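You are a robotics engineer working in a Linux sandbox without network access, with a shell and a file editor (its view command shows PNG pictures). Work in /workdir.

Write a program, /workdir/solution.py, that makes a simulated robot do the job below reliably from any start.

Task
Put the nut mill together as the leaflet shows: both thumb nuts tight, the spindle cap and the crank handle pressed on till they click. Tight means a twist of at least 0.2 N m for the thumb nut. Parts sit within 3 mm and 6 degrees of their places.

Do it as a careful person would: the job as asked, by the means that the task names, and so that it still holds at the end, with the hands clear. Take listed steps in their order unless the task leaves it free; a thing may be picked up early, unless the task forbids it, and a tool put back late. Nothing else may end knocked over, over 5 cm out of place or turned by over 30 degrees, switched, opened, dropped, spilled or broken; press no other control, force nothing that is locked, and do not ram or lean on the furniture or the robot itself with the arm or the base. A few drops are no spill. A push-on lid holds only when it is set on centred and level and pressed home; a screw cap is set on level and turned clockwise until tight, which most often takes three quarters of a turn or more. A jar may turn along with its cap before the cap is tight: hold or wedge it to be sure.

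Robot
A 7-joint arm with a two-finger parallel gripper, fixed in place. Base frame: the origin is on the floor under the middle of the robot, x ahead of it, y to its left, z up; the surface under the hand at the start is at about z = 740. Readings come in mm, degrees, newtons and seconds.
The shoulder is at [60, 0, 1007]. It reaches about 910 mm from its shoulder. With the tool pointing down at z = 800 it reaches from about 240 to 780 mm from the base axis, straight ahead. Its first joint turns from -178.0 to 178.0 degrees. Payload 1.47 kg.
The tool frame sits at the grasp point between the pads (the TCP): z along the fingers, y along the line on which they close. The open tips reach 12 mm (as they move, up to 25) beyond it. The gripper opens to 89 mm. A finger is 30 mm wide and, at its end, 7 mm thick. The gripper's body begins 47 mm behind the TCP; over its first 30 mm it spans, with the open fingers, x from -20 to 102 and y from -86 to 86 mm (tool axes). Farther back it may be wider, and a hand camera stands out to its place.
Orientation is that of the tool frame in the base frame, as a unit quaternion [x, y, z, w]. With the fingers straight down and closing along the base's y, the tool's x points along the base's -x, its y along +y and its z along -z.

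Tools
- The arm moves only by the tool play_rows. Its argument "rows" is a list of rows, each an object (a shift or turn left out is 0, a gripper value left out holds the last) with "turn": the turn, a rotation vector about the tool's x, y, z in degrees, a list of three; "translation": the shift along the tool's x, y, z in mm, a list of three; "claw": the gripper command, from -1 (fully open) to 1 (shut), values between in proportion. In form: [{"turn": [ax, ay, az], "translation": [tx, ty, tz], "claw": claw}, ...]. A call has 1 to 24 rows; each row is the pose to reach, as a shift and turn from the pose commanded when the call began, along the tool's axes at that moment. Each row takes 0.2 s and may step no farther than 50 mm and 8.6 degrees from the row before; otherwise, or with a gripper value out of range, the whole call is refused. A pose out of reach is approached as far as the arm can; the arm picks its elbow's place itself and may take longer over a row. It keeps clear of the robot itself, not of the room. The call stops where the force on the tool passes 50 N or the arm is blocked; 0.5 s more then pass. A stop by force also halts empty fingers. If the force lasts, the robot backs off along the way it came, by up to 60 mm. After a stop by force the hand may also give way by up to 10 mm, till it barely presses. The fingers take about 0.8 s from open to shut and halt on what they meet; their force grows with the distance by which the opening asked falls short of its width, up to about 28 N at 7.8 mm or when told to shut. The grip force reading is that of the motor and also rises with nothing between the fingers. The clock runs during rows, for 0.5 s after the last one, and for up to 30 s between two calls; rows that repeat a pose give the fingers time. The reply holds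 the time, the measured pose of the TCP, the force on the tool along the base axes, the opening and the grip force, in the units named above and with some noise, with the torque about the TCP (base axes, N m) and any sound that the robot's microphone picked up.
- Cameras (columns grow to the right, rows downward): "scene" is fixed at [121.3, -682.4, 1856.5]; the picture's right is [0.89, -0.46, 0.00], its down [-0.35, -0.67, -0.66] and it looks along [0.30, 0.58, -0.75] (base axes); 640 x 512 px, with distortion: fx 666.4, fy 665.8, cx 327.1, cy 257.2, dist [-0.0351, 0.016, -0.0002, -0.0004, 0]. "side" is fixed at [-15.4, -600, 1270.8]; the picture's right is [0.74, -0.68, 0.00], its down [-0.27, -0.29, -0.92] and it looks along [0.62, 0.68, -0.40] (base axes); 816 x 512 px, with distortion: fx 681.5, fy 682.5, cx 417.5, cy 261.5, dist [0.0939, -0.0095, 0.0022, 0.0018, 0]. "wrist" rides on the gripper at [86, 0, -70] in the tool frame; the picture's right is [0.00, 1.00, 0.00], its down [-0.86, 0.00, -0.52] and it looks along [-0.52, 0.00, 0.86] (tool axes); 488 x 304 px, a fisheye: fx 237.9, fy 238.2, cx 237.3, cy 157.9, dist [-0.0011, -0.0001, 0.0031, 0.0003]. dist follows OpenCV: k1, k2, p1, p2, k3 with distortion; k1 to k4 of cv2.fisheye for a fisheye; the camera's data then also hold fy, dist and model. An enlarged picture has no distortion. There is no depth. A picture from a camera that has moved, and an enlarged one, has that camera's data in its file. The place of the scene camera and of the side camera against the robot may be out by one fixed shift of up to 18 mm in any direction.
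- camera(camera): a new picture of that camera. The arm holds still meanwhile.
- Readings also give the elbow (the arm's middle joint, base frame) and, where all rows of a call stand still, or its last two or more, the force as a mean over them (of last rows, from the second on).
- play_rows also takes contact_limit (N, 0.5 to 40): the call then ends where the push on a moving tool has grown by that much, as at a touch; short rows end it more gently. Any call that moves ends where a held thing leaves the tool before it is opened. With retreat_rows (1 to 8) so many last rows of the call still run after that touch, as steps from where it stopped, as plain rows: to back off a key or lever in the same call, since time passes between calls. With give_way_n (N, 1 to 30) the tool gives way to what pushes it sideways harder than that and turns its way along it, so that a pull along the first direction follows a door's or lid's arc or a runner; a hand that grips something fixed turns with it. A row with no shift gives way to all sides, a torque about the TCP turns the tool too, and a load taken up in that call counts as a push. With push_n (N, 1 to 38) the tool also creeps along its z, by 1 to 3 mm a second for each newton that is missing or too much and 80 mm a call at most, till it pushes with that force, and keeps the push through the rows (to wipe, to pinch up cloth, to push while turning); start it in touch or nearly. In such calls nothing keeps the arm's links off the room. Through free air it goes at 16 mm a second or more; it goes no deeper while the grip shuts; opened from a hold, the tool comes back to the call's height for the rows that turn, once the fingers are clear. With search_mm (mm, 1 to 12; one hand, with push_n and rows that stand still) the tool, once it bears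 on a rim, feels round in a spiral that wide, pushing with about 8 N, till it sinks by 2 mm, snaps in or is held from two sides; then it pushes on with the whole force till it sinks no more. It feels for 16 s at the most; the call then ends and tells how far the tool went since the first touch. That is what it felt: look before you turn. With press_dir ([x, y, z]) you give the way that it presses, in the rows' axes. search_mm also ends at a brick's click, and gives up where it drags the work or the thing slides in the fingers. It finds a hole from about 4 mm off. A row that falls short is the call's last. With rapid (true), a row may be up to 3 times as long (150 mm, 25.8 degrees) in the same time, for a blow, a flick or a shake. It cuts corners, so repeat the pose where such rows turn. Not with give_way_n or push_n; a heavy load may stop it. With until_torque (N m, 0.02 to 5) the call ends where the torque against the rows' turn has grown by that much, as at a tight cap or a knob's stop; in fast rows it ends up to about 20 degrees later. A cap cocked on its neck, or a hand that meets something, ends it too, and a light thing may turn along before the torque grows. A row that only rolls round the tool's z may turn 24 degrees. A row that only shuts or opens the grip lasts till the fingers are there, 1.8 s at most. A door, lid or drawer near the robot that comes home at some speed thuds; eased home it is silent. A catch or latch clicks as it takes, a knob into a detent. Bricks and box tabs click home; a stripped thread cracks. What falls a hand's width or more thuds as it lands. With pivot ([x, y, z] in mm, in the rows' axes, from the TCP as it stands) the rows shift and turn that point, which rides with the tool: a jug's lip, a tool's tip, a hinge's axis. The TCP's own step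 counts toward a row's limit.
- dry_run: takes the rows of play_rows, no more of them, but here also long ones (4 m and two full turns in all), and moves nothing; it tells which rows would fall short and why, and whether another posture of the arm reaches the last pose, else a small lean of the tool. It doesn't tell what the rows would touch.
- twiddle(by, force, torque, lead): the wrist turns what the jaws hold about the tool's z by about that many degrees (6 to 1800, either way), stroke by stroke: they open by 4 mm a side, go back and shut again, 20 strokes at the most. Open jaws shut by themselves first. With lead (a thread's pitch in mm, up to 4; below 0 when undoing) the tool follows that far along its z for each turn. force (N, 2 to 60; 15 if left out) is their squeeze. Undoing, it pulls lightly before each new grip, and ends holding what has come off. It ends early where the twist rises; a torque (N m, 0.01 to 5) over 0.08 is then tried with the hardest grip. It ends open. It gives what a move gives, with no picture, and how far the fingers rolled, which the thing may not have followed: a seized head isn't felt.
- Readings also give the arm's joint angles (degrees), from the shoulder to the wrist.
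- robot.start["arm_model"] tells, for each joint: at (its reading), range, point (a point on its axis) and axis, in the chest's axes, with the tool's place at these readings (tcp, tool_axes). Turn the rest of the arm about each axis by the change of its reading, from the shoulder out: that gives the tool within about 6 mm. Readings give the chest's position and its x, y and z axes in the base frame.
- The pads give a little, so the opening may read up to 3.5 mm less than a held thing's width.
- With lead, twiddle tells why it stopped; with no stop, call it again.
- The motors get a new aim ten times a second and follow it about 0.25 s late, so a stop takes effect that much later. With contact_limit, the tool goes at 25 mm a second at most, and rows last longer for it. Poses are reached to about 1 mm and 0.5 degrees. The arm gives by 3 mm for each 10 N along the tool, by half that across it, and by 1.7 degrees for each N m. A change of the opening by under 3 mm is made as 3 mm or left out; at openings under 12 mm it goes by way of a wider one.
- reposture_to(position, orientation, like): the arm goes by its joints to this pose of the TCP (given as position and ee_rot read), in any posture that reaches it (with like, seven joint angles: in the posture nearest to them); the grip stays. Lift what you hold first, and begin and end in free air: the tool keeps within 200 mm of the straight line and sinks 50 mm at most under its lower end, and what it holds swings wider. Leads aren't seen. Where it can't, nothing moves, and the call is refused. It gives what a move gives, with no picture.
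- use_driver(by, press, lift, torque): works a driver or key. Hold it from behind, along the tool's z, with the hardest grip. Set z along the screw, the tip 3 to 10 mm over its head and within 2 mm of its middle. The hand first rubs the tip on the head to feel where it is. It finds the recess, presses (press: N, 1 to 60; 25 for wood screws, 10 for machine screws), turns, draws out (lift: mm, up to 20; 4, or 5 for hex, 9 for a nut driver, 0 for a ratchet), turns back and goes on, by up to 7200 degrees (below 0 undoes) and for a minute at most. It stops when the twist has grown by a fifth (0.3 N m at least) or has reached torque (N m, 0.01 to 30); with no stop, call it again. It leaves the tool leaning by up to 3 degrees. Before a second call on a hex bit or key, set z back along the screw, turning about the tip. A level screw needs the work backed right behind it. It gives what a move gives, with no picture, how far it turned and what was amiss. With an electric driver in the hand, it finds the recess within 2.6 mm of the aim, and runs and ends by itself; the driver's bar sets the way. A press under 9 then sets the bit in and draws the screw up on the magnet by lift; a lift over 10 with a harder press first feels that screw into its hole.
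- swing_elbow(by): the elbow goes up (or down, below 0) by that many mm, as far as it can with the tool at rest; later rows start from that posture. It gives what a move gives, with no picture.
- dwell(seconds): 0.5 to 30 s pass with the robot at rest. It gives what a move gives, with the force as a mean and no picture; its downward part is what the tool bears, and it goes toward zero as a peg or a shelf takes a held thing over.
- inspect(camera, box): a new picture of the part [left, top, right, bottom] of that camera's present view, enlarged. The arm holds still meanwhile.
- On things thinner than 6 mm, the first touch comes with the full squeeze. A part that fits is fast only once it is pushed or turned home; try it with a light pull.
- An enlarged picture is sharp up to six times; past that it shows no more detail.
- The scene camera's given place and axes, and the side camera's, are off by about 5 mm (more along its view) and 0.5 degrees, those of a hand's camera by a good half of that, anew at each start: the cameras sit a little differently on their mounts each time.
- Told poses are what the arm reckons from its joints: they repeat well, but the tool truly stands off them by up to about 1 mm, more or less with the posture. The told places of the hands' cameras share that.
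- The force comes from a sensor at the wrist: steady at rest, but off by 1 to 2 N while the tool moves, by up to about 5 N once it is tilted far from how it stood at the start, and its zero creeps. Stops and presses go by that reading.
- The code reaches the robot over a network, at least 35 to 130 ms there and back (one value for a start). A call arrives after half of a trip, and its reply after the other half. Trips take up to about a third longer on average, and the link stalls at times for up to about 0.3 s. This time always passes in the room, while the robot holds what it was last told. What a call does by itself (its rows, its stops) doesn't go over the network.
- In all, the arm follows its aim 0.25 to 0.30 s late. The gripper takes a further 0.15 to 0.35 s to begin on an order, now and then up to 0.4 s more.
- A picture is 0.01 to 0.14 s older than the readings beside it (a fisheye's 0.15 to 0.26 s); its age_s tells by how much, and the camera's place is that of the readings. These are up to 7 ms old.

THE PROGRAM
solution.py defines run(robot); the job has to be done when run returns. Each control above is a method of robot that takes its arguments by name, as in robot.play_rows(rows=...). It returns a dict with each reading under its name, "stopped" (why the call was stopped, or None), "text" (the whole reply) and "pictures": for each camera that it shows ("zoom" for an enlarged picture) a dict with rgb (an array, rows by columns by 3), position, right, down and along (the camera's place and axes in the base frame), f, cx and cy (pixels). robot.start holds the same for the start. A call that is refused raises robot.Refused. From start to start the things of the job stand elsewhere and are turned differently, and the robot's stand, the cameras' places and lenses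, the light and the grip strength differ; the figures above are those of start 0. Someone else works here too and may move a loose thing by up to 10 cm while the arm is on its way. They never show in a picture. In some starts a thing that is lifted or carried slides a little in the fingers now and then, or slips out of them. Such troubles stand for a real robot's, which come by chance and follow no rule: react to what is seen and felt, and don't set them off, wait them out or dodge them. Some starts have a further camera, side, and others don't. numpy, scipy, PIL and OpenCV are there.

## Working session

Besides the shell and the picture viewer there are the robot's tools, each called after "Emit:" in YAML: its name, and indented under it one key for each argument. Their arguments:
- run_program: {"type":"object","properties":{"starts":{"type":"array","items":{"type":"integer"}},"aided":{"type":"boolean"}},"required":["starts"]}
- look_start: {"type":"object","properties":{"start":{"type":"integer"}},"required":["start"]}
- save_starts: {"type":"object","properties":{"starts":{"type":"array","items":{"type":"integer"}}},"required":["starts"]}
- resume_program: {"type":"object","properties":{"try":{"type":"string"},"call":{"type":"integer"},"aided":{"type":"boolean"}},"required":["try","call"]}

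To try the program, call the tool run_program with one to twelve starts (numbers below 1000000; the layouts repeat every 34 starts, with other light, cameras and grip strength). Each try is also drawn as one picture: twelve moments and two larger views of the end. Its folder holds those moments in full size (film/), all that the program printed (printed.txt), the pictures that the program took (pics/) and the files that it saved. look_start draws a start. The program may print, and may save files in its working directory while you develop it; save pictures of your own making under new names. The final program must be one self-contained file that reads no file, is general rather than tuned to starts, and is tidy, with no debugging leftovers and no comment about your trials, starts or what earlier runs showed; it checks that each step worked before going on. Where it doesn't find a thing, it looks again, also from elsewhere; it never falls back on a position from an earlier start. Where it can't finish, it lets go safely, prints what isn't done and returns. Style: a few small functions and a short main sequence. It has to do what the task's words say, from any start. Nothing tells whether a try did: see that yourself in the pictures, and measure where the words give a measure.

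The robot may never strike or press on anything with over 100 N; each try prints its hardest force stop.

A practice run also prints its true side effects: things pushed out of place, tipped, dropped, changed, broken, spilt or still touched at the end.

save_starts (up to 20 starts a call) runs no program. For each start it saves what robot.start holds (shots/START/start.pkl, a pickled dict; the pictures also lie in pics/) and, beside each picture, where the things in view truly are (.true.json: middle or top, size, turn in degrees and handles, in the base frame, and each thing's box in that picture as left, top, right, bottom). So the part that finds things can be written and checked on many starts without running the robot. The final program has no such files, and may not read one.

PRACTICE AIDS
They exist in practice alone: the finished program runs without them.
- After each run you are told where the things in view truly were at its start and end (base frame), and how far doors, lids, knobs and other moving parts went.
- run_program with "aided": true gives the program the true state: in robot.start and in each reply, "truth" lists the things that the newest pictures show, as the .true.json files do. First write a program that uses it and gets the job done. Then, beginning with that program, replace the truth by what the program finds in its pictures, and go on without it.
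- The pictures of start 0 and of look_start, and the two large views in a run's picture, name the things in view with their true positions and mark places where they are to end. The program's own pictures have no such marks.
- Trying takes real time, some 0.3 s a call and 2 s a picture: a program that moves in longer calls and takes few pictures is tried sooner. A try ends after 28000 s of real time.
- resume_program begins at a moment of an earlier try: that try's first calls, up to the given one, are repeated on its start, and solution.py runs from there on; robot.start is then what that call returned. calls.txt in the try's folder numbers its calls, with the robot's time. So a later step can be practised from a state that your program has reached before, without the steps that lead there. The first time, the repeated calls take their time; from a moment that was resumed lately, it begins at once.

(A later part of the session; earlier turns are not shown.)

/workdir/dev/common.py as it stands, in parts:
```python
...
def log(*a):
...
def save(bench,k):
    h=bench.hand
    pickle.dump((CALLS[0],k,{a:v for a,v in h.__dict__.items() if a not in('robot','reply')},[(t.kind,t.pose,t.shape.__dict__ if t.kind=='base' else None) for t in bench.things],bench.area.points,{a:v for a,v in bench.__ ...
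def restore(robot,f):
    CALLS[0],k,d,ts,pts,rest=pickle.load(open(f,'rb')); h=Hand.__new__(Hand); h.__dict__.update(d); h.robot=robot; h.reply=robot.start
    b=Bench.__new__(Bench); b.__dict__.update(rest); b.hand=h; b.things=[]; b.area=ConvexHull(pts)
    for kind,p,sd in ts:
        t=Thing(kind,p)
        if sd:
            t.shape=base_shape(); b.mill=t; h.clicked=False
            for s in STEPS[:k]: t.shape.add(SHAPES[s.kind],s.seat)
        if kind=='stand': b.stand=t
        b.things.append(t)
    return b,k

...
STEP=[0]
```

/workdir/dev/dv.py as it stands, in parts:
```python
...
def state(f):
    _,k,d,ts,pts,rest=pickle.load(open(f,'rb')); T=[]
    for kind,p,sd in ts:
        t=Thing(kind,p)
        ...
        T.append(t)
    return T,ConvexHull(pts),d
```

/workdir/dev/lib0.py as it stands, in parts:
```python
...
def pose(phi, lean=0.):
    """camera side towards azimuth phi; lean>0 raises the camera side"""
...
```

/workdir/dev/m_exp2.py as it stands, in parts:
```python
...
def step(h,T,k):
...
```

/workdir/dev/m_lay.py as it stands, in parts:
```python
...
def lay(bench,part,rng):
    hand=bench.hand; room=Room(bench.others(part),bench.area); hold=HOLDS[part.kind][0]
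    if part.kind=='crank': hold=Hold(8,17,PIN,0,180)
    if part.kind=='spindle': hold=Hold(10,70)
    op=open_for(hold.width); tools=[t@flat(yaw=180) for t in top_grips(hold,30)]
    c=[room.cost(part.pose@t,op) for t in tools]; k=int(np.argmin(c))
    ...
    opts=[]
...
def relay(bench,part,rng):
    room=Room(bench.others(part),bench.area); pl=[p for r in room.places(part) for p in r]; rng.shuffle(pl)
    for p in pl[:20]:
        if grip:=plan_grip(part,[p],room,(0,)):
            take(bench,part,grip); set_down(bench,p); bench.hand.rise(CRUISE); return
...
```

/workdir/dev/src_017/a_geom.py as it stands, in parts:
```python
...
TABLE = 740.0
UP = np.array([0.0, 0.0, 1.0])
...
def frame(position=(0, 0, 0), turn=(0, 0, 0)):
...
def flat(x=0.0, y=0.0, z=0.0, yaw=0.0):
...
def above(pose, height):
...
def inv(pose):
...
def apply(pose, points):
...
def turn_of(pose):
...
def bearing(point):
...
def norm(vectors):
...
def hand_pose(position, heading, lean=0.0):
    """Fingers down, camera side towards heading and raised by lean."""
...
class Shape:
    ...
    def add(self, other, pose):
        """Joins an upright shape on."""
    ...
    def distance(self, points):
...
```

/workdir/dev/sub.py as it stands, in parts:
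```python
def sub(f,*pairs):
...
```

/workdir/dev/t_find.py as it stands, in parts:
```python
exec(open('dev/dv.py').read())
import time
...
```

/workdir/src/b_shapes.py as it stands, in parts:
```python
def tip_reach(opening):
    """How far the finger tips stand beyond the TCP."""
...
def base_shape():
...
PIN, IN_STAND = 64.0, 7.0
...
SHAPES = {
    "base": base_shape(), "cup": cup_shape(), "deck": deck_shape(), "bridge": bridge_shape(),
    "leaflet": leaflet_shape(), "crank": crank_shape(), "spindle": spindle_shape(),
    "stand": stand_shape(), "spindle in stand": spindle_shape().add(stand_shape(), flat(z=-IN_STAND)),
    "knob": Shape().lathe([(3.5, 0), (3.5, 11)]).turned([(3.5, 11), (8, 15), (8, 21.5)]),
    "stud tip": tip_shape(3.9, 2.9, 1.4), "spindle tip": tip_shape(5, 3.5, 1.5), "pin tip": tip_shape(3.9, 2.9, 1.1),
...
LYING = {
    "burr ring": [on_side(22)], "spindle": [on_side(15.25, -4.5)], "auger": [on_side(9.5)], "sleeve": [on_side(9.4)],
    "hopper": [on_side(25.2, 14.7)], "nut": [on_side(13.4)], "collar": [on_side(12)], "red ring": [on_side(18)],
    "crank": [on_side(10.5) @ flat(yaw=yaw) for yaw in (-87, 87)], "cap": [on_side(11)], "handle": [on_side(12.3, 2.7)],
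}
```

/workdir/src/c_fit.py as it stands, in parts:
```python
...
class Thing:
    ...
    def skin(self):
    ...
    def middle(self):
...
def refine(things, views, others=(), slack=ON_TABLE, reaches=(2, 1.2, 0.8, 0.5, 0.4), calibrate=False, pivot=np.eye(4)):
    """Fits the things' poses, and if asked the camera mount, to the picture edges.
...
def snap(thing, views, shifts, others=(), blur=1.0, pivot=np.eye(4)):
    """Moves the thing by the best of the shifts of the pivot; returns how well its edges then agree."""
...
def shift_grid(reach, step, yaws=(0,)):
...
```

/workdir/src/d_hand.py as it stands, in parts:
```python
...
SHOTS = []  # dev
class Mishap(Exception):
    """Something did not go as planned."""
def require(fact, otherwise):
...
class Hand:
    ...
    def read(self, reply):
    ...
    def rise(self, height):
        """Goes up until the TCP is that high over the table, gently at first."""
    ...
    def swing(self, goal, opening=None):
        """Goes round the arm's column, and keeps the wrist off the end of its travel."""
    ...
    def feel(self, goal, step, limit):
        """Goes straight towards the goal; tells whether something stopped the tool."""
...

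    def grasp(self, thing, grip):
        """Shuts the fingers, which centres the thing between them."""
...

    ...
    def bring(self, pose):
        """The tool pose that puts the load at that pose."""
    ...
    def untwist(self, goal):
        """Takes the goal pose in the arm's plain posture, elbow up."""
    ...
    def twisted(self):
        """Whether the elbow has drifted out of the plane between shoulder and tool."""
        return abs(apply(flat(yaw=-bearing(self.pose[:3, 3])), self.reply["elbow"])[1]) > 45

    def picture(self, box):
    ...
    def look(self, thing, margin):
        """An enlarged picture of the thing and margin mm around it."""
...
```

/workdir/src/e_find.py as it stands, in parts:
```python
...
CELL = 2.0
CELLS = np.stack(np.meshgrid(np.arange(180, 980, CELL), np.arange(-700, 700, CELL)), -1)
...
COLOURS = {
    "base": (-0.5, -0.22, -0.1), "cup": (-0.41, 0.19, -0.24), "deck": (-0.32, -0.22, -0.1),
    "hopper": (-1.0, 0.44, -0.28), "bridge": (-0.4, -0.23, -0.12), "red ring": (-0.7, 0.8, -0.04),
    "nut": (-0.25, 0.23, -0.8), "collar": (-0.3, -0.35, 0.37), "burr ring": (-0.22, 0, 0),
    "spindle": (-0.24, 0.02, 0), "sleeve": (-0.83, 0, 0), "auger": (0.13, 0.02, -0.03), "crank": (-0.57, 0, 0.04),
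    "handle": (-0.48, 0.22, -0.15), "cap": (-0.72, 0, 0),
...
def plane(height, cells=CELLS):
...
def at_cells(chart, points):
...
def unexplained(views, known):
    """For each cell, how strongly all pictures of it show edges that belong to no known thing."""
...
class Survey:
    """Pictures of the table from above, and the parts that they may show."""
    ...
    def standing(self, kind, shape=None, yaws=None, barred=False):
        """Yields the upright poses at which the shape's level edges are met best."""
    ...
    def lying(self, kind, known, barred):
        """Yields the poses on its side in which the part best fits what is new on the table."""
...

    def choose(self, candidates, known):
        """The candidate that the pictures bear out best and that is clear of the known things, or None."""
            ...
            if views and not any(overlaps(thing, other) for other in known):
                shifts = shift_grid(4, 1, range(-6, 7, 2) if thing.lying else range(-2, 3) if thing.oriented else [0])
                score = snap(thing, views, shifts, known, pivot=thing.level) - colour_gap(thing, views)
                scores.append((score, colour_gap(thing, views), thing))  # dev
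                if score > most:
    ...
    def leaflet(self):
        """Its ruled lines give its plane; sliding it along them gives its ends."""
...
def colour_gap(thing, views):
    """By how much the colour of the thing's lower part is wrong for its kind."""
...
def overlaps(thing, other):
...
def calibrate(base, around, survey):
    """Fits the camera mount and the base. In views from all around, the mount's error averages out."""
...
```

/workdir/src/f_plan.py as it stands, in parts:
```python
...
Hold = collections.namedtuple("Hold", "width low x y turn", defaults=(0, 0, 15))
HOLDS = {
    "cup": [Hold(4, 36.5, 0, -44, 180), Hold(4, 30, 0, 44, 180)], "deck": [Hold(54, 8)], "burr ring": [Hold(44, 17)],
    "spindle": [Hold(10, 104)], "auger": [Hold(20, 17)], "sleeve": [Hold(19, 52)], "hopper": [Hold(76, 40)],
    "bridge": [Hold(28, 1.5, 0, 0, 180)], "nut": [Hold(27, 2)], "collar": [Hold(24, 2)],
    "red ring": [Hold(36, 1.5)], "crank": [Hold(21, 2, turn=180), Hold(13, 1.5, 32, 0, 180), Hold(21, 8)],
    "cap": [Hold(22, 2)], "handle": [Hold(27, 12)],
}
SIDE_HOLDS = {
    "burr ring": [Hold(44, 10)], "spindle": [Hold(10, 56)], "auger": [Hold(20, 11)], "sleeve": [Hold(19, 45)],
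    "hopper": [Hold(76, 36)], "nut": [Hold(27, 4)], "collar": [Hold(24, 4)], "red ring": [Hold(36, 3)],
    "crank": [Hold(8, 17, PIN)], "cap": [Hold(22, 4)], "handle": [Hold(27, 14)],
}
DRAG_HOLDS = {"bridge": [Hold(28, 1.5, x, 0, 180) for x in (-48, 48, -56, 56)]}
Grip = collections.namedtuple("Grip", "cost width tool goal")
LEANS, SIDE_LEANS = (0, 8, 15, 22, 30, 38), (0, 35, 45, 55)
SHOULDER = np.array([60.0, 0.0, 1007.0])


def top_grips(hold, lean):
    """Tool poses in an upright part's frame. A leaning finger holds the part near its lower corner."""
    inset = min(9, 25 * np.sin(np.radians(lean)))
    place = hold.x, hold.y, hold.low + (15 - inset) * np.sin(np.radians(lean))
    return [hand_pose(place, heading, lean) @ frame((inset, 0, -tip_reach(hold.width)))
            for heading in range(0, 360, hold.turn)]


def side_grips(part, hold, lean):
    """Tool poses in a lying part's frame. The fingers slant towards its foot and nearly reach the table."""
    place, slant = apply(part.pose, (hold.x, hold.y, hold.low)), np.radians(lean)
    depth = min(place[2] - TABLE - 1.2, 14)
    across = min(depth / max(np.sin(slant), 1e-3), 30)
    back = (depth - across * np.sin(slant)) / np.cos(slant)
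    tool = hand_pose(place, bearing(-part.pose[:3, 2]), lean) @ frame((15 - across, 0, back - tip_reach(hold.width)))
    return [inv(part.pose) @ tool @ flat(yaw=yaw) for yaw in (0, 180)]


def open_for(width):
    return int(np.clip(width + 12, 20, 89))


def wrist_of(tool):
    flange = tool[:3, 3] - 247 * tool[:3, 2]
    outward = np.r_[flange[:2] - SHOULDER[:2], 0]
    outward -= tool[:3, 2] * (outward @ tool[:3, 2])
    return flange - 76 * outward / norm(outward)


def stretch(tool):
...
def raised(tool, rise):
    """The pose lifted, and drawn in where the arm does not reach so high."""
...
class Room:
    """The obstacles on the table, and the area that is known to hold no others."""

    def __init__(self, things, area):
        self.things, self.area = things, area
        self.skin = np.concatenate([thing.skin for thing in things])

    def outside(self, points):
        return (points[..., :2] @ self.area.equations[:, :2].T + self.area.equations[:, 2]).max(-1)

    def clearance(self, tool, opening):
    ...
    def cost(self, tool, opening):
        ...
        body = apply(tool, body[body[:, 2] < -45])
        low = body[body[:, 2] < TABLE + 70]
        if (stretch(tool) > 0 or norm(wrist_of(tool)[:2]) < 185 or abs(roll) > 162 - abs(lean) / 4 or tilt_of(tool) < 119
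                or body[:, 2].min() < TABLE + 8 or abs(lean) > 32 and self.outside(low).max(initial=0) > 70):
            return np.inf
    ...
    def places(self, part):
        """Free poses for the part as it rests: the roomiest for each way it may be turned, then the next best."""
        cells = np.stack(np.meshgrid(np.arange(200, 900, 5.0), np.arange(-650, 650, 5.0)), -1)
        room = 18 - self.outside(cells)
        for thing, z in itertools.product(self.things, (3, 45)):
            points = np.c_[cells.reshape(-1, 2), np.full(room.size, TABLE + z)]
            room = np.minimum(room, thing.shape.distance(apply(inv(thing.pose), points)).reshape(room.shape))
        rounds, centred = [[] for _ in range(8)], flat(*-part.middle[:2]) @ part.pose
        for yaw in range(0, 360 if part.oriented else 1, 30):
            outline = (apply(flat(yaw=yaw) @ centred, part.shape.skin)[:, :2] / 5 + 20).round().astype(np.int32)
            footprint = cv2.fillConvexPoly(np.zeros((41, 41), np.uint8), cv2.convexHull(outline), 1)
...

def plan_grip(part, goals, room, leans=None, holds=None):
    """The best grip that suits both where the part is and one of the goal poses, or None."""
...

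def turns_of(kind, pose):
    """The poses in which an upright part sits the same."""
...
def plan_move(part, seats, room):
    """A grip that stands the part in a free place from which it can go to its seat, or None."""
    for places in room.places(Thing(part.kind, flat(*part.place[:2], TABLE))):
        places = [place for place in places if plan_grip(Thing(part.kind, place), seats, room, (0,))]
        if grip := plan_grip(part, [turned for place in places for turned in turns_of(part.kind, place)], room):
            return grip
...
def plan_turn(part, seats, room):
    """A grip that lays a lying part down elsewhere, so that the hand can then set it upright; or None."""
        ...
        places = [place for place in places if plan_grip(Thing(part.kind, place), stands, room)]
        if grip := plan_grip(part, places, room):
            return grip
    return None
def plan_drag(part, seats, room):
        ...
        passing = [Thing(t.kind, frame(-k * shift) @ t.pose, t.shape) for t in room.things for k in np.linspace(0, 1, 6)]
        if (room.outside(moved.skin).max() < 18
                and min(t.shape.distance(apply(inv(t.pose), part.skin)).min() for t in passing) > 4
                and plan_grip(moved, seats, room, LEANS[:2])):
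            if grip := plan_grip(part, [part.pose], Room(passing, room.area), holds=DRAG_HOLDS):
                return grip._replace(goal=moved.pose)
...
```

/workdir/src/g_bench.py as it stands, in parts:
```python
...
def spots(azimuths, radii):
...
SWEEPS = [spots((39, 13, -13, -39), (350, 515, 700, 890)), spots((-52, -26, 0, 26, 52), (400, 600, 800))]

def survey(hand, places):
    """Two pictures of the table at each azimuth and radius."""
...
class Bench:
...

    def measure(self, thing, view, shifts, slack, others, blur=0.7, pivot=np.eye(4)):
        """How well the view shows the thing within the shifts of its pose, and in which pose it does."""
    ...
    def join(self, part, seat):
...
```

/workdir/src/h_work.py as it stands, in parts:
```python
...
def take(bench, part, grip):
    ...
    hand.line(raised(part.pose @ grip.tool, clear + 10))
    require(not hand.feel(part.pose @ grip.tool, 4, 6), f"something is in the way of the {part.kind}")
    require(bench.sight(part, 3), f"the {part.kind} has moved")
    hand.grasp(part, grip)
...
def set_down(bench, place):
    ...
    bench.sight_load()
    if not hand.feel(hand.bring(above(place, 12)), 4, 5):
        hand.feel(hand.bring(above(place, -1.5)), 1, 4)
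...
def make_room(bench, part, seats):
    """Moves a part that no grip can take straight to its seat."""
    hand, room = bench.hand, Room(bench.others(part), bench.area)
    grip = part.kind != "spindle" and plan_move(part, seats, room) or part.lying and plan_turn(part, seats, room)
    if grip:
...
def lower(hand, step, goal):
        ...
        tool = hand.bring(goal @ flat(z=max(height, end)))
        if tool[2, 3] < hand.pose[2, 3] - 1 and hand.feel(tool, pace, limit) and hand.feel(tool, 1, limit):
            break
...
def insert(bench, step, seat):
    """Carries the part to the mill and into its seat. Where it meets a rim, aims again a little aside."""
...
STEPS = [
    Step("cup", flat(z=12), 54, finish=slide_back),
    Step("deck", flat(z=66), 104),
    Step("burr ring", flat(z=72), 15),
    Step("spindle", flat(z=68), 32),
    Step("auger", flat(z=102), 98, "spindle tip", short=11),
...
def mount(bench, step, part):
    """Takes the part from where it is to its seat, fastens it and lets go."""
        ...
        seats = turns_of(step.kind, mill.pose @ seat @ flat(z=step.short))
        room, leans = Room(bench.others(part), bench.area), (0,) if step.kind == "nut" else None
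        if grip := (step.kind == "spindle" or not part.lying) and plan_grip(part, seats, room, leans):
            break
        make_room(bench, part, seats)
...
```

```bash
cd /workdir; python3 - <<'F'
import sys; sys.path.insert(0,'dev')
from sub import sub
s=open('src/f_plan.py').read()
a=s.index('SIDE_HOLDS = {'); b=s.index('def open_for(')
s=s[:a]+'''SIDE_HOLDS = {
    "burr ring": Hold(44, 10), "spindle": Hold(10, 56), "auger": Hold(20, 11), "sleeve": Hold(19, 45),
    "hopper": Hold(76, 36), "nut": Hold(27, 4), "collar": Hold(24, 4), "red ring": Hold(36, 3),
    "crank": Hold(8, 17, PIN), "cap": Hold(22, 4), "handle": Hold(27, 14),
}
DRAG_HOLDS = {"bridge": [Hold(28, 1.5, x, 0, 180) for x in (-48, 48, -56, 56)]}
Grip = collections.namedtuple("Grip", "cost width tool goal")
LEANS = (0, 8, 15, 22, 30, 38)
SHOULDER = np.array([60.0, 0.0, 1007.0])


def top_grips(holds, leans=LEANS, base=np.eye(4)):
    """Yields a handicap, a width and tool poses on the part. A leaning finger holds it near its lower corner."""
    for (rank, hold), lean in itertools.product(enumerate(holds), leans):
        inset = min(9, 25 * np.sin(np.radians(lean)))
        place = hold.x, hold.y, hold.low + (15 - inset) * np.sin(np.radians(lean))
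        yield 3 * rank ** 0.5 + lean / 4, hold.width, [
            base @ hand_pose(place, heading, lean) @ frame((inset, 0, -tip_reach(hold.width)))
            for heading in range(0, 360, hold.turn)]


def righting_grips(part):
    """Grips that can set a lying part upright: the fingers slant towards its foot and nearly reach the table."""
    hold = SIDE_HOLDS[part.kind]
    place = apply(part.pose, (hold.x, hold.y, hold.low))
    depth = min(place[2] - TABLE - 1.2, 14)
    for lean in (35, 45, 55):
        tool = hand_pose(place, bearing(-part.pose[:3, 2]), lean)
        tool = tool @ frame((15 - depth / np.sin(np.radians(lean)), 0, -tip_reach(hold.width)))
        yield 0, hold.width, [inv(part.pose) @ tool @ flat(yaw=yaw) for yaw in (0, 180)]


def shifting_grips(part):
    """Grips that can move a lying part as it lies: across it, or by its ends."""
    hold, length = SIDE_HOLDS[part.kind], part.shape.top
    x, y, z = apply(part.pose, (hold.x, hold.y, 45 if part.kind == "hopper" else length / 2))
    base, low = inv(part.pose) @ flat(x, y, TABLE, bearing(part.pose[:3, 2])), max(1.2, z - TABLE - 10)
    shifts = {"spindle": (0, -15, 18), "sleeve": (0, -28, 28), "auger": (0, -12, 12)}.get(part.kind, (0, -6, 6))
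    yield from top_grips([Hold(hold.width, low, shift, 0, 180) for shift in shifts], base=base)
    if part.kind not in ("spindle", "hopper", "crank"):
        yield from top_grips([Hold(length, low, 0, 0, 180)], base=base @ flat(yaw=90))


'''+s[b:]
a=s.index('def plan_grip('); b=s.index('def turns_of(')
s=s[:a]+'''def plan_grip(part, goals, room, grips=None):
    """The best grip that suits both where the part is and one of the goal poses, or None."""
    best = Grip(40, None, None, None)
    for handicap, width, tools in grips or (righting_grips(part) if part.lying else top_grips(HOLDS[part.kind])):
        if handicap + 1 > best.cost:
            continue
        costs = [handicap + room.cost(part.pose @ tool, open_for(width)) for tool in tools]
        for k in np.argsort(costs)[:None if part.oriented else 1]:
            for goal in goals if costs[k] + 0.6 < best.cost else ():
                cost = costs[k] + room.cost(goal @ tools[k], open_for(width))
                if cost < best.cost:
                    best = Grip(cost, width, tools[k], goal)
    return best if best.width else None


'''+s[b:]
open('src/f_plan.py','w').write(s)
sub('src/f_plan.py',
('''        places = [place for place in places if plan_grip(Thing(part.kind, place), seats, room, (0,))]
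''','''        places = [p for p in places if plan_grip(Thing(part.kind, p), seats, room, top_grips(HOLDS[part.kind], (0,)))]
'''),
('''        if grip := plan_grip(part, places, room):
''','''        if grip := plan_grip(part, places, room, shifting_grips(part)):
'''),
('''plan_grip(moved, seats, room, LEANS[:2])''','''plan_grip(moved, seats, room, top_grips(HOLDS[part.kind], LEANS[:2]))'''),
('''holds=DRAG_HOLDS)''','''top_grips(DRAG_HOLDS[part.kind]))'''),
('''    """The obstacles on the table, and the area that is known to hold no others."""

    def __init__(self, things, area):
        self.things, self.area = things, area
        self.skin = np.concatenate([thing.skin for thing in things])

    def outside(self, points):
        return (points[..., :2] @ self.area.equations[:, :2].T + self.area.equations[:, 2]).max(-1)
''','''    """The known things, and for each cell how far it is outside the work area and whether it is cluttered."""

    def __init__(self, things, outside, clutter):
        self.things, self.outside, self.clutter = things, outside, clutter
        self.skin = np.concatenate([thing.skin for thing in things])
'''),
('''        low = body[body[:, 2] < TABLE + 70]
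''','''        cluttered = abs(lean) > 32 and at_cells(self.clutter, body)[body[:, 2] < TABLE + 70].any()
'''),
('''or abs(lean) > 32 and self.outside(low).max(initial=0) > 70):''','''or cluttered):'''),
('''        cells = np.stack(np.meshgrid(np.arange(200, 900, 5.0), np.arange(-650, 650, 5.0)), -1)
        room = 18 - self.outside(cells)
        for thing, z in itertools.product(self.things, (3, 45)):
            points = np.c_[cells.reshape(-1, 2), np.full(room.size, TABLE + z)]
''','''        cells, room = CELLS[::2, ::2], 18 - self.outside[::2, ::2]
        for thing, height in itertools.product(self.things, (3, 45)):
            points = plane(height, cells).reshape(-1, 3)
'''),
('[:, :2] / 5 + 20)','[:, :2] / (2 * CELL) + 20)'),
('''room.outside(moved.skin).max() < 18''','''at_cells(room.outside, moved.skin).max() < 18'''),
('Room(passing, room.area)','Room(passing, room.outside, room.clutter)'),
)
sub('src/h_work.py',
('Room(bench.others(part), bench.area)\n    grip','bench.room(part)\n    grip'),
('''        room, leans = Room(bench.others(part), bench.area), (0,) if step.kind == "nut" else None
        if grip := (step.kind == "spindle" or not part.lying) and plan_grip(part, seats, room, leans):
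''','''        grips = top_grips(HOLDS["nut"], (0,)) if step.kind == "nut" else None
        if grip := (step.kind == "spindle" or not part.lying) and plan_grip(part, seats, bench.room(part), grips):
'''),
('''    require(not hand.feel(part.pose @ grip.tool, 4, 6), f"something is in the way of the {part.kind}")
''','''    require(not hand.meets(part.pose @ grip.tool, 4, 6), f"something is in the way of the {part.kind}")
'''),
('''    if not hand.feel(hand.bring(above(place, 12)), 4, 5):''','''    if not hand.meets(hand.bring(above(place, 12)), 4, 5):'''),
('hand.feel(tool, pace, limit) and hand.feel(tool, 1, limit):','hand.meets(tool, pace, limit):'))
sub('src/d_hand.py',
('''    def grasp(self''','''    def meets(self, goal, step, limit):
        """Like feel, but a touch counts only if it is felt again on going on slowly."""
        return self.feel(goal, step, limit) and self.feel(goal, 1, limit)

    def grasp(self'''),
('''        return abs(apply(flat(yaw=-bearing(self.pose[:3, 3])), self.reply["elbow"])[1]) > 45''',
'''        return abs(apply(flat(yaw=-bearing(self.pose[:3, 3])), self.reply["elbow"])[1]) > 45 or abs(self.joints[2]) > 60'''))
s=open('src/g_bench.py').read()
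a=s.index('def survey('); b=s.index('    def measure(')
s=s[:a]+'''def sweep(hand, places):
    """Takes two pictures of the table at each azimuth and radius."""
    hand.rise(310)
    views, z = [], hand.aim[2, 3] if hand.load else TABLE + 310
    for azimuth, radius in places:
        reach, lean = (np.interp(radius, (350, 515, 700, 890), v) for v in ((380, 480, 600, 720), (0, 10, 20, 30)))
        hand.swing(raised(hand_pose(apply(flat(yaw=azimuth), (reach, 0, z)), azimuth, lean), 0))
        views += [hand.picture(box) for box in ((60, 0, 245, 185), (230, 0, 415, 185))]
    return Survey(views)


def views_around(hand, base):
    azimuth, views = bearing(base.place), []
    hand.swing(hand_pose(base.place + 310 * UP, azimuth))
    hand.untwist(hand.aim)
    for roll, height in ((-135, 230), (-45, 300), (45, 230), (135, 300)):
        hand.swing(hand_pose(apply(flat(*base.place, azimuth + roll), (30, 0, height)), azimuth + roll))
        views.append(hand.look(base, 25))
    return views


def close_up(hand, thing):
    """Takes enlarged pictures of a thing on the table from two sides."""
    azimuth, radius, views = bearing(thing.middle), norm(thing.middle[:2]), []
    for side in (-7, 7):
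        place = apply(flat(yaw=azimuth + side), (np.clip(radius - 50, 330, 650), 0, TABLE + 285))
        hand.swing(raised(hand_pose(place, azimuth - 3 * side, np.interp(radius, (380, 850), (0, 30))), 0))
        views.append(hand.look(thing, 15))
    return Survey(views)


def first_look(hand):
    """Finds the base and calibrates the camera on it; returns the base and the survey of the table."""
    told = hand.mount.copy()
    hand.rise(360)
    hand.untwist(hand_pose(apply(flat(yaw=39), (380, 0, TABLE + 360)), 39))
    for places in SWEEPS * 2:
        survey = sweep(hand, places)
        base = survey.choose(survey.standing("base", base_shape()), [])
        if base and calibrate(base, views_around(hand, base), survey) > 0.55:
            return base, Survey(survey.views)
        hand.mount[:] = told
    raise Mishap("the base cannot be found")


class Bench:
    """What is known of the table: the mill as far as it is built, and the things around it."""

    def __init__(self, hand):
        self.hand = hand
        self.mill, survey = first_look(hand)
        self.things, missing = [self.mill] + survey.leaflet(), []
        for kind in list(COLOURS)[1:]:
            for _ in range(2 if kind in ("nut", "sleeve") else 1):
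                thing = survey.choose(survey.standing(kind), self.things)
                (self.things if thing else missing).append(thing or Thing(kind, np.eye(4)))
        parts = [t for t in self.things if t.kind != "leaflet"]
        refine(parts, survey.views, self.things, reaches=(1.5, 1, 0.7, 0.5), calibrate=True)
        log("mount", hand.mount[:3, 3], turn_of(hand.mount))  # dev
        area = ConvexHull(np.concatenate([t.skin[:, :2] for t in parts])).equations
        self.outside = (CELLS @ area[:, :2].T + area[:, 2]).max(-1)
        self.clutter = np.zeros(self.outside.shape)
        self.stand = Thing("stand", np.eye(4))
        for thing in missing:
            self.search(thing, SWEEPS[::-1])
            self.things.append(thing)
        spindle = self.part("spindle")
        spindle.shape, self.stand.pose = SHAPES["spindle"], above(spindle.pose, -IN_STAND)
        self.things.append(self.stand)
        self.clutter[(cv2.dilate(unexplained(survey.views, self.things), np.ones((9, 9))) > 0.2) & (self.outside > 5)] = 1

    def part(self, kind):
        return next(t for t in self.things if t.kind == kind)

    def others(self, thing):
        return [t for t in self.things if t is not thing]

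    def room(self, part):
        return Room(self.others(part), self.outside, self.clutter)

    def search(self, thing, sweeps=None):
        """Looks for a thing that has moved or fallen over: near its last place, then all over the table."""
        hand, kind = self.hand, thing.kind
        azimuth, radius = bearing(thing.place), norm(thing.place[:2])
        known = [t for t in self.others(thing) if t is not hand.load and (t.kind, kind) != ("stand", "spindle")]
        barred = (self.clutter > 0) | (self.outside > 250)
        for places in sweeps or [spots((azimuth - 8, azimuth + 8), (radius - 60, radius + 60))] + SWEEPS:
            survey = sweep(hand, places)
            candidates = list(survey.standing(kind, thing.shape if thing is self.mill else None, barred=barred))
            candidates += survey.lying(kind, known + [self.stand], barred) if kind in LYING else []
            found = survey.choose(candidates, known)
            if found and kind in LYING:
                found = close_up(hand, found).choose(candidates, known, blur=0.5)
            FINDS.append((len(SHOTS), kind, [(t.kind, t.pose.copy()) for t in known], STEP[0], [t.pose for t in candidates], found and found.pose))  # dev
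            if found:
                thing.pose = found.pose
                if kind == "spindle" and not thing.lying:
                    self.stand.pose = above(thing.pose, -IN_STAND)
                return
        raise Mishap(f"the {kind} cannot be found")

'''+s[b:]
open('src/g_bench.py','w').write(s)
sub('src/e_find.py',('def choose(self, candidates, known):','def choose(self, candidates, known, blur=1.0):'),
('''                shifts = shift_grid(4, 1, range(-6, 7, 2) if thing.lying else range(-2, 3) if thing.oriented else [0])
                score = snap(thing, views, shifts, known, pivot=thing.level) - colour_gap(thing, views)
''','''                yaws = range(-6, 7, 2) if thing.lying else range(-2, 3) if thing.oriented else [0]
                score = snap(thing, views, shift_grid(4 * blur, blur, np.multiply(yaws, blur)), known, blur, thing.level)
                score -= colour_gap(thing, views)
'''))
sub('dev/common.py',("bench.area.points,","None,"),("; b.area=ConvexHull(pts)",""))
sub('dev/dv.py',("return T,ConvexHull(pts),d","return T,(rest if pts is None else ConvexHull(pts)),d"))
sub('dev/m_lay.py',("room=Room(bench.others(part),bench.area); hold","room=bench.room(part); hold"),("room=Room(bench.others(part),bench.area); pl","room=bench.room(part); pl"),
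("top_grips(hold,30)]","next(top_grips([hold],[30]))[2]]"),("plan_grip(part,[p],room,(0,))","plan_grip(part,[p],room,shifting_grips(part))"))
F
cat > dev/t_lie.py <<'F'
from dv import *
import time,collections
rng=np.random.default_rng(int(sys.argv[1])); R=collections.defaultdict(list)
for n in map(int,sys.argv[2:]):
    T,area,_=state(f'runs/017_start{n}/state00.pkl')
    for t in list(T):
        if t.kind=='stand': T.append(Thing('spindle',above(t.pose,IN_STAND)))
    mill=T[0]; mill.shape=base_shape(); out=[]; t0=time.time()
    outside=(CELLS@area.equations[:,:2].T+area.equations[:,2]).max(-1); clutter=((CELLS[...,1]>area.points[:,1].max()+15)|(CELLS[...,1]<area.points[:,1].min()-15))*1.
    for s in STEPS:
        part=next(t for t in T if t.kind==s.kind); others=[t for t in T if t is not part]
        seats=turns_of(s.kind,mill.pose@s.seat@flat(z=s.short)); room=Room(others,outside,clutter)
        for rep in range({'sleeve':2,'spindle':3}.get(s.kind,1) if s.kind in LYING else 0):
            while True:
                p=Thing(s.kind,flat(yaw=rng.uniform(0,360))@LYING[s.kind][rng.integers(len(LYING[s.kind]))]); p.pose=flat(*(part.place[:2]+rng.normal(0,45,2)-p.middle[:2]))@p.pose
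                if min(t.shape.distance(apply(inv(t.pose),p.skin)).min() for t in others)>0 and at_cells(outside,p.middle)[0]<15 and not any(overlaps(p,t) for t in others): break
            t1=time.time(); g=plan_grip(p,seats,room) if s.kind=='spindle' else plan_move(p,seats,room); how='D'
            if not g: g=plan_turn(p,seats,room); how='T' if g else 'X'
            near=min(others,key=lambda t:t.shape.distance(apply(inv(t.pose),p.skin)).min())
            R[s.kind].append(how); out.append('%s %s%s %.0fs'%(s.kind[:4],how,'%.0f'%g.cost if g else '(%s %.0f)'%(near.kind,near.shape.distance(apply(inv(near.pose),p.skin)).min()),time.time()-t1))
        T.remove(part); mill.shape.add(part.shape,s.seat)
    print(n,', '.join(out),flush=True)
print({k:''.join(sorted(v)) for k,v in R.items()})
F
bash dev/build.sh dev/common.py dev/m_lay.py; (timeout 550 python3 dev/t_lie.py 1 2 3 5 7 > /tmp/a.txt 2>&1 &  timeout 550 python3 dev/t_lie.py 2 8 10 11 12 > /tmp/b.txt 2>&1; wait); cat /tmp/a.txt /tmp/b.txt
```

```text
2 burr T2 18s, spin T2 6s, spin T16 7s, spin T4 5s, auge T6 13s, slee T3 21s, slee T2 25s, slee T4 34s, slee T5 42s, hopp T2 28s, nut T2 18s, nut D3 5s, coll D4 3s, red  T2 23s, cran T2 67s, cap D3 3s, hand T6 17s
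3 burr T3 13s, spin T19 4s, spin T11 4s, spin T3 7s, auge T2 19s, slee T2 16s, slee D4 6s, slee T8 19s, slee D6 4s, hopp D4 4s, nut T27 19s, nut D6 3s, coll D4 4s, red  T3 15s, cran D4 8s, cap T9 22s, hand T2 19s
8 burr D4 4s, spin X(stand 10) 24s, spin X(stand 2) 29s, spin D6 0s, auge D4 3s, slee T5 16s, slee T3 22s, slee D9 3s, slee D6 4s, hopp T4 29s, nut T2 28s, nut D3 3s, coll D3 4s, red  D4 5s, cran T2 60s, cap T11 25s, hand T2 19s
10 burr D3 3s, spin T3 5s, spin T4 5s, spin T16 6s, auge T6 17s, slee T3 16s, slee T3 14s, slee D9 3s, slee T7 18s, hopp T2 17s, nut D12 4s, nut T3 18s, coll T2 16s, red  T2 24s, cran T2 59s, cap D4 3s, hand D4 3s
```

```bash
cd /workdir; ls; ls src dev; wc -l src/*; cat dev/build.sh
```

```text
dev
pics
runs
shots
solution.py
src
start0
dev:
build.sh
common.py
dv.py
lay_data.py
layout0.pkl
layout1.pkl
layout11.pkl
layout12.pkl
layout14.pkl
layout2.pkl
layout4.pkl
layout6.pkl
layout8.pkl
layout9.pkl
lib0.py
lint.sh
m_dry.py
m_exp1.py
m_exp2.py
m_full.py
m_grip.py
m_lay.py
m_survey.py
m_tip.py
meas0.py
meas1.py
meas2.py
meas3.py
meas4.py
meas5.py
mont.py
old_find.txt
src_015
src_017
sub.py
t_cal.py
t_crops.py
t_find.py
t_hand.py
t_lie.py
t_plan.py
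t_slide.py
t_stat.py
t_x.py
t_y.py

src:
a_geom.py
b_shapes.py
c_fit.py
d_hand.py
e_find.py
f_plan.py
g_bench.py
h_work.py
  184 src/a_geom.py
  113 src/b_shapes.py
  188 src/c_fit.py
  159 src/d_hand.py
  174 src/e_find.py
  192 src/f_plan.py
  199 src/g_bench.py
  225 src/h_work.py
 1434 total
#!/bin/bash
# build.sh main.py -> solution.py
cd /workdir; cat src/[a-y]_*.py "$@" > solution.py
```

```bash
cd /workdir; cat src/a_geom.py src/b_shapes.py
```

```text
"""Puts the nut mill together, guided by edge models of its parts in the wrist camera."""
import collections
import contextlib
import functools
import itertools

import cv2
import numpy as np
from scipy.spatial import ConvexHull
from scipy.spatial.transform import Rotation

TABLE = 740.0
UP = np.array([0.0, 0.0, 1.0])


# ---------------------------------------------------------------- poses (4 x 4; mm, degrees)

def frame(position=(0, 0, 0), turn=(0, 0, 0)):
    pose = np.eye(4)
    pose[:3, :3] = Rotation.from_rotvec(turn, degrees=True).as_matrix()
    pose[:3, 3] = position
    return pose


def flat(x=0.0, y=0.0, z=0.0, yaw=0.0):
    return frame((x, y, z), (0, 0, yaw))


def above(pose, height):
    return frame(height * UP) @ pose


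def inv(pose):
    return np.linalg.inv(pose)


def apply(pose, points):
    return np.asarray(points, float) @ pose[:3, :3].T + pose[:3, 3]


def turn_of(pose):
    return Rotation.from_matrix(pose[:3, :3]).as_rotvec(degrees=True)


def yaw_of(pose):
    return np.degrees(np.arctan2(pose[1, 0], pose[0, 0]))


def tilt_of(pose):
    return np.degrees(np.arccos(np.clip(pose[2, 2], -1, 1)))


def bearing(point):
    return np.degrees(np.arctan2(point[1], point[0]))


def wrap(angle, period=360):
    return (angle + period / 2) % period - period / 2


def norm(vectors):
    return np.linalg.norm(vectors, axis=-1)


def hand_pose(position, heading, lean=0.0):
    """Fingers down, camera side towards heading and raised by lean."""
    return flat(*position, heading) @ frame(turn=(0, -lean, 0)) @ frame(turn=(180, 0, 0))


# ---------------------------------------------------------------- shapes

class Shape:
    """Convex pieces that hide and obstruct, with the edges and outlines that a camera sees of them."""

    def __init__(self):
        self.hulls, self.cones = [], []
        self.edges = np.zeros((0, 6))
        self.skin = np.zeros((0, 3))
        self.tags = []  # dev

    def line(self, a, b):
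        a, b = np.array(a, float), np.array(b, float)
        n = max(2, int(norm(b - a) / 2.5))
        points = a + np.outer((np.arange(n) + 0.5) / n, b - a)
        self.edges = np.r_[self.edges, np.c_[points, np.tile((b - a) / norm(b - a), (n, 1))]]
        self.tags += [('line', tuple(a.tolist()), tuple(b.tolist()))] * n  # dev
        return self

    def circle(self, radius, z, x=0.0, y=0.0):
        angle = np.linspace(0, 2 * np.pi, int(np.clip(4 * radius, 20, 80)), endpoint=False)
        c, s, o = np.cos(angle), np.sin(angle), 0 * angle
        self.edges = np.r_[self.edges, np.c_[x + radius * c, y + radius * s, z + o, -s, c, o]]
        self.tags += [('circle', radius, z, x, y)] * len(c)  # dev
        return self

    def solid(self, corners):
        self.hulls.append(np.unique(ConvexHull(corners).equations.round(5), axis=0))
        return self

    def lump(self, corners):
        """A convex piece whose edges are not looked for."""
        for a, b in itertools.combinations(np.array(corners, float), 2):
            self.skin = np.r_[self.skin, np.linspace(a, b, int(norm(b - a) / 25) + 2)]
        return self.solid(corners)

    def box(self, xs, ys, zs, drawn=True):
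        corners = np.array(list(itertools.product(xs, ys, zs)), float)
        for a, b in itertools.combinations(corners, 2):
            if np.count_nonzero(a != b) == 1:
                self.skin = np.r_[self.skin, np.linspace(a, b, int(norm(b - a) / 5) + 2)]
                if drawn:
                    self.line(a, b)
        return self.solid(corners)

    def lathe(self, profile, x=0.0, y=0.0):
        """A convex body of revolution from (radius, z) pairs."""
        angle = np.linspace(0, 2 * np.pi, 16, endpoint=False)

        def ring(r, z):
            return np.c_[x + r * np.cos(angle), y + r * np.sin(angle), z + 0 * angle]

        for low, high in zip(profile, profile[1:]):
            if high[1] - low[1] > 3:
                self.cones.append((x, y, *low, *high))
            for r, z in np.linspace(low, high, int((high[1] - low[1]) / 6) + 2):
                self.skin = np.r_[self.skin, ring(r, z)[::1 if r > 7 else 4]]
        return self.solid(np.concatenate([ring(*p) for p in profile]))

    def turned(self, profile, x=0.0, y=0.0):
        for radius, z in profile:
            self.circle(radius, z, x, y)
        return self.lathe(profile, x, y)

    def tube(self, radius, height, bore, chamfer=0.8):
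        self.circle(bore, height - chamfer).circle(bore + chamfer, height)
        return self.turned([(radius, 0.5), (radius, height - chamfer), (radius - chamfer, height)])

    def add(self, other, pose):
        """Joins an upright shape on."""
        self.hulls += [planes @ inv(pose) for planes in other.hulls]
        self.edges = np.r_[self.edges, np.c_[apply(pose, other.edges[:, :3]), other.edges[:, 3:] @ pose[:3, :3].T]]
        self.skin = np.r_[self.skin, apply(pose, other.skin)]
        self.tags += other.tags  # dev
        for x, y, r0, z0, r1, z1 in other.cones:
            x, y, rise = apply(pose, (x, y, 0))
            self.cones.append((x, y, r0, z0 + rise, r1, z1 + rise))
        return self

    @property
    def top(self):
        return self.skin[:, 2].max()

    def outline(self, eye):
        """Edge points with tangents, including the flanks of round pieces as seen from eye."""
        rows = [self.edges]
        self.cone_tags = []  # dev
        for x, y, r0, z0, r1, z1 in self.cones:
            slope = (r1 - r0) / (z1 - z0)
            cosine = (r0 + slope * (eye[2] - z0)) / (np.hypot(eye[0] - x, eye[1] - y) + 1e-9)
            for side in (-1, 1) if abs(cosine) < 0.9 else ():
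                angle = np.arctan2(eye[1] - y, eye[0] - x) + side * np.arccos(cosine)
                along = np.array([slope * np.cos(angle), slope * np.sin(angle), 1])
                foot = np.array([x + r0 * np.cos(angle), y + r0 * np.sin(angle), z0])
                n = int(np.clip((z1 - z0) / 1.5, 3, 30))
                points = foot + np.outer((np.arange(n) + 0.5) / n * (z1 - z0), along)
                rows.append(np.c_[points, np.tile(along / norm(along), (n, 1))])
                self.cone_tags += [('cone', x, y, r0, z0, r1, z1)] * n  # dev
        return np.concatenate(rows)

    def hides(self, points, eye, margin):
        """Which points lie behind the shape, grown by margin, as seen from eye."""
        hidden = np.zeros(len(points), bool)
        for planes in self.hulls:
            start = points @ planes[:, :3].T + planes[:, 3] - margin
            rate = (eye - points) @ planes[:, :3].T + 1e-9
            cross = -start / rate
            enter = np.where(rate < 0, cross, 0).max(1).clip(0)
            hidden |= enter < np.where(rate > 0, cross, 1).min(1).clip(None, 1)
        return hidden

    def distance(self, points):
        return np.min([(points @ h[:, :3].T + h[:, 3]).max(1) for h in self.hulls], 0)


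def tip_reach(opening):
    """How far the finger tips stand beyond the TCP."""
    return np.sqrt(55 ** 2 - (opening / 2 - 9.5) ** 2) - 29.5


@functools.lru_cache(None)
def gripper_shape(opening, with_camera=True):
    shape, tip, pad = Shape(), tip_reach(opening), opening / 2
    knuckle = (53 + 0.73 * pad, tip - 66 - 0.3 * pad)
    for side in (-1, 1):
        for half, outline in (
                (16, [(pad, tip), (pad + 7.5, tip), (pad + 7.5, tip - 40), (pad, tip - 40)]),
                (9, [(pad + 7, tip - 8), (pad + 14, tip - 8), (pad + 14, tip - 40), (pad + 7, tip - 40)]),
                (16, [(pad + 2, tip - 39), (pad + 17, tip - 39), (pad + 17, tip - 50), (min(12, pad + 2), -50), (38, -50)]),
                (9, [(pad + 17, tip - 42), (pad + 34, tip - 60), knuckle, (knuckle[0], knuckle[1] - 12), (45, -98), (38, -50)])):
            shape.lump([(x, side * y, z) for x in (-half, half) for y, z in outline])
    shape.lump([(x * half, y, z) for half, z in ((22, -47), (38, -140), (38, -230)) for x in (-1, 1) for y in (-51, 51)])
    if with_camera:
        shape.box((-57, -30), (-17, 17), (-121, -79), False).box((74, 111), (-15, 15), (-104, -64), False)
        shape.lump([(x, y, z) for x, z in ((35, -130), (35, -112), (85, -85), (85, -100)) for y in (-6, 6)])
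    return shape


def leaflet_shape():
    shape, slope = Shape(), np.array([0, 0.5, 0.866])
    for up in (4, 12.5, 100, 188):
        shape.line(up * slope - (201, 0, 0), up * slope + (201, 0, 0))
    for x in (-210.5, -201, -120.8, -40.3, 40.3, 120.8, 201, 210.5):
        shape.line(12 * slope + (x, 0, 0), 188 * slope + (x, 0, 0))
    shape.skin = np.array([up * slope + (x, 0, 0) for x in (-211, 211) for up in range(0, 311, 10)])
    return shape.solid(np.r_[shape.skin, [(-211, 155, 0), (211, 155, 0)]])


STUD, STUD_TOP, WALL_TOP, FLOOR = 50.0, 170.0, 64.0, 10.0


def base_shape():
    shape = Shape().box((-66, 66), (-66, 66), (0, FLOOR)).box((-42, 42), (46.6, 57.3), (FLOOR, WALL_TOP))
    for side in (-1, 1):
        shape.box((side * 42, side * 58), (-52, 57.3), (FLOOR, WALL_TOP))
        shape.turned([(3.9, WALL_TOP), (3.9, STUD_TOP - 1.4), (2.9, STUD_TOP)], side * STUD)
    return shape


def cup_shape():
    shape = Shape().box((-40, 40), (-46, 46), (0, 48)).box((-9, 9), (-68, -46), (16, 32), False)
    corners = [(-36, -42, 48), (36, -42, 48), (36, 42, 48), (-36, 42, 48)]
    for a, b in zip(corners, corners[1:] + corners[:1]):
        shape.line(a, b)
    return shape


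def deck_shape():
    shape = Shape().box((-58, 58), (-52, 52), (0, 6)).circle(4.8, 6, -STUD).circle(4.8, 6, STUD)
    return shape.circle(22.4, 20.2).circle(23.3, 21).turned([(27, 6), (27, 20.2), (26.2, 21)])


def bridge_shape():
    return Shape().box((-64, 64), (-14, 14), (0, 8)).circle(5.6, 8).circle(4.8, 8, -STUD).circle(4.8, 8, STUD)


PIN, IN_STAND = 64.0, 7.0


def crank_shape():
    shape = Shape().tube(10.5, 15, 5.4).box((10, 76), (-6.5, 6.5), (0, 7))
    return shape.turned([(3.9, 7), (3.9, 32), (2.9, 33)], PIN)


def spindle_shape():
    shape = Shape().lathe([(4, 0), (4, 6)]).turned([(14.5, 6), (14.5, 10), (8, 34)])
    return shape.turned([(5, 34), (5, 130.5), (3.5, 132)])


def stand_shape():
    return Shape().turned([(22, 0), (22, 13)])


def tip_shape(radius, face, chamfer):
    return Shape().circle(radius, -chamfer).circle(face, 0).lathe([(radius, -20), (radius, -chamfer), (face, 0)])


SHAPES = {
    "base": base_shape(), "cup": cup_shape(), "deck": deck_shape(), "bridge": bridge_shape(),
    "leaflet": leaflet_shape(), "crank": crank_shape(), "spindle": spindle_shape(),
    "stand": stand_shape(), "spindle in stand": spindle_shape().add(stand_shape(), flat(z=-IN_STAND)),
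    "knob": Shape().lathe([(3.5, 0), (3.5, 11)]).turned([(3.5, 11), (8, 15), (8, 21.5)]),
    "stud tip": tip_shape(3.9, 2.9, 1.4), "spindle tip": tip_shape(5, 3.5, 1.5), "pin tip": tip_shape(3.9, 2.9, 1.1),
    "burr ring": Shape().tube(22, 28, 16, 1.2),
    "auger": Shape().circle(5.5, 31.2).circle(6.3, 32).turned([(9.4, 1), (9.5, 32)]),
    "hopper": Shape().circle(34.8, 52).turned([(26, 0), (26, 18)]).turned([(26, 18), (36, 38), (38, 52)]),
    "sleeve": Shape().tube(9.4, 74, 4.5),
    "nut": Shape().tube(13.4, 14, 4.3),
    "collar": Shape().tube(12, 12, 5.4),
    "red ring": Shape().tube(18, 11, 5.4),
    "cap": Shape().circle(11, 8.7).turned([(11, 0), (11, 13.5)]).lathe([(11, 13.5), (3, 18)]),
    "handle": Shape().turned([(12.3, 0.5), (12.3, 26.1)]).circle(13.8, 32.5).circle(11.9, 39.7)
                     .lathe([(12, 27), (13.8, 32.5), (11.9, 39.7)]).lathe([(11.9, 39.7), (4, 43)]),
}
SYMMETRY = {"base": 360, "cup": 360, "crank": 360, "leaflet": 360, "deck": 180, "bridge": 180}


def on_side(height, slope=0.0):
    return frame((0, 0, TABLE + height), (0, 90 - slope, 0))


LYING = {
    "burr ring": [on_side(22)], "spindle": [on_side(15.25, -4.5)], "auger": [on_side(9.5)], "sleeve": [on_side(9.4)],
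    "hopper": [on_side(25.2, 14.7)], "nut": [on_side(13.4)], "collar": [on_side(12)], "red ring": [on_side(18)],
    "crank": [on_side(10.5) @ flat(yaw=yaw) for yaw in (-87, 87)], "cap": [on_side(11)], "handle": [on_side(12.3, 2.7)],
}
```

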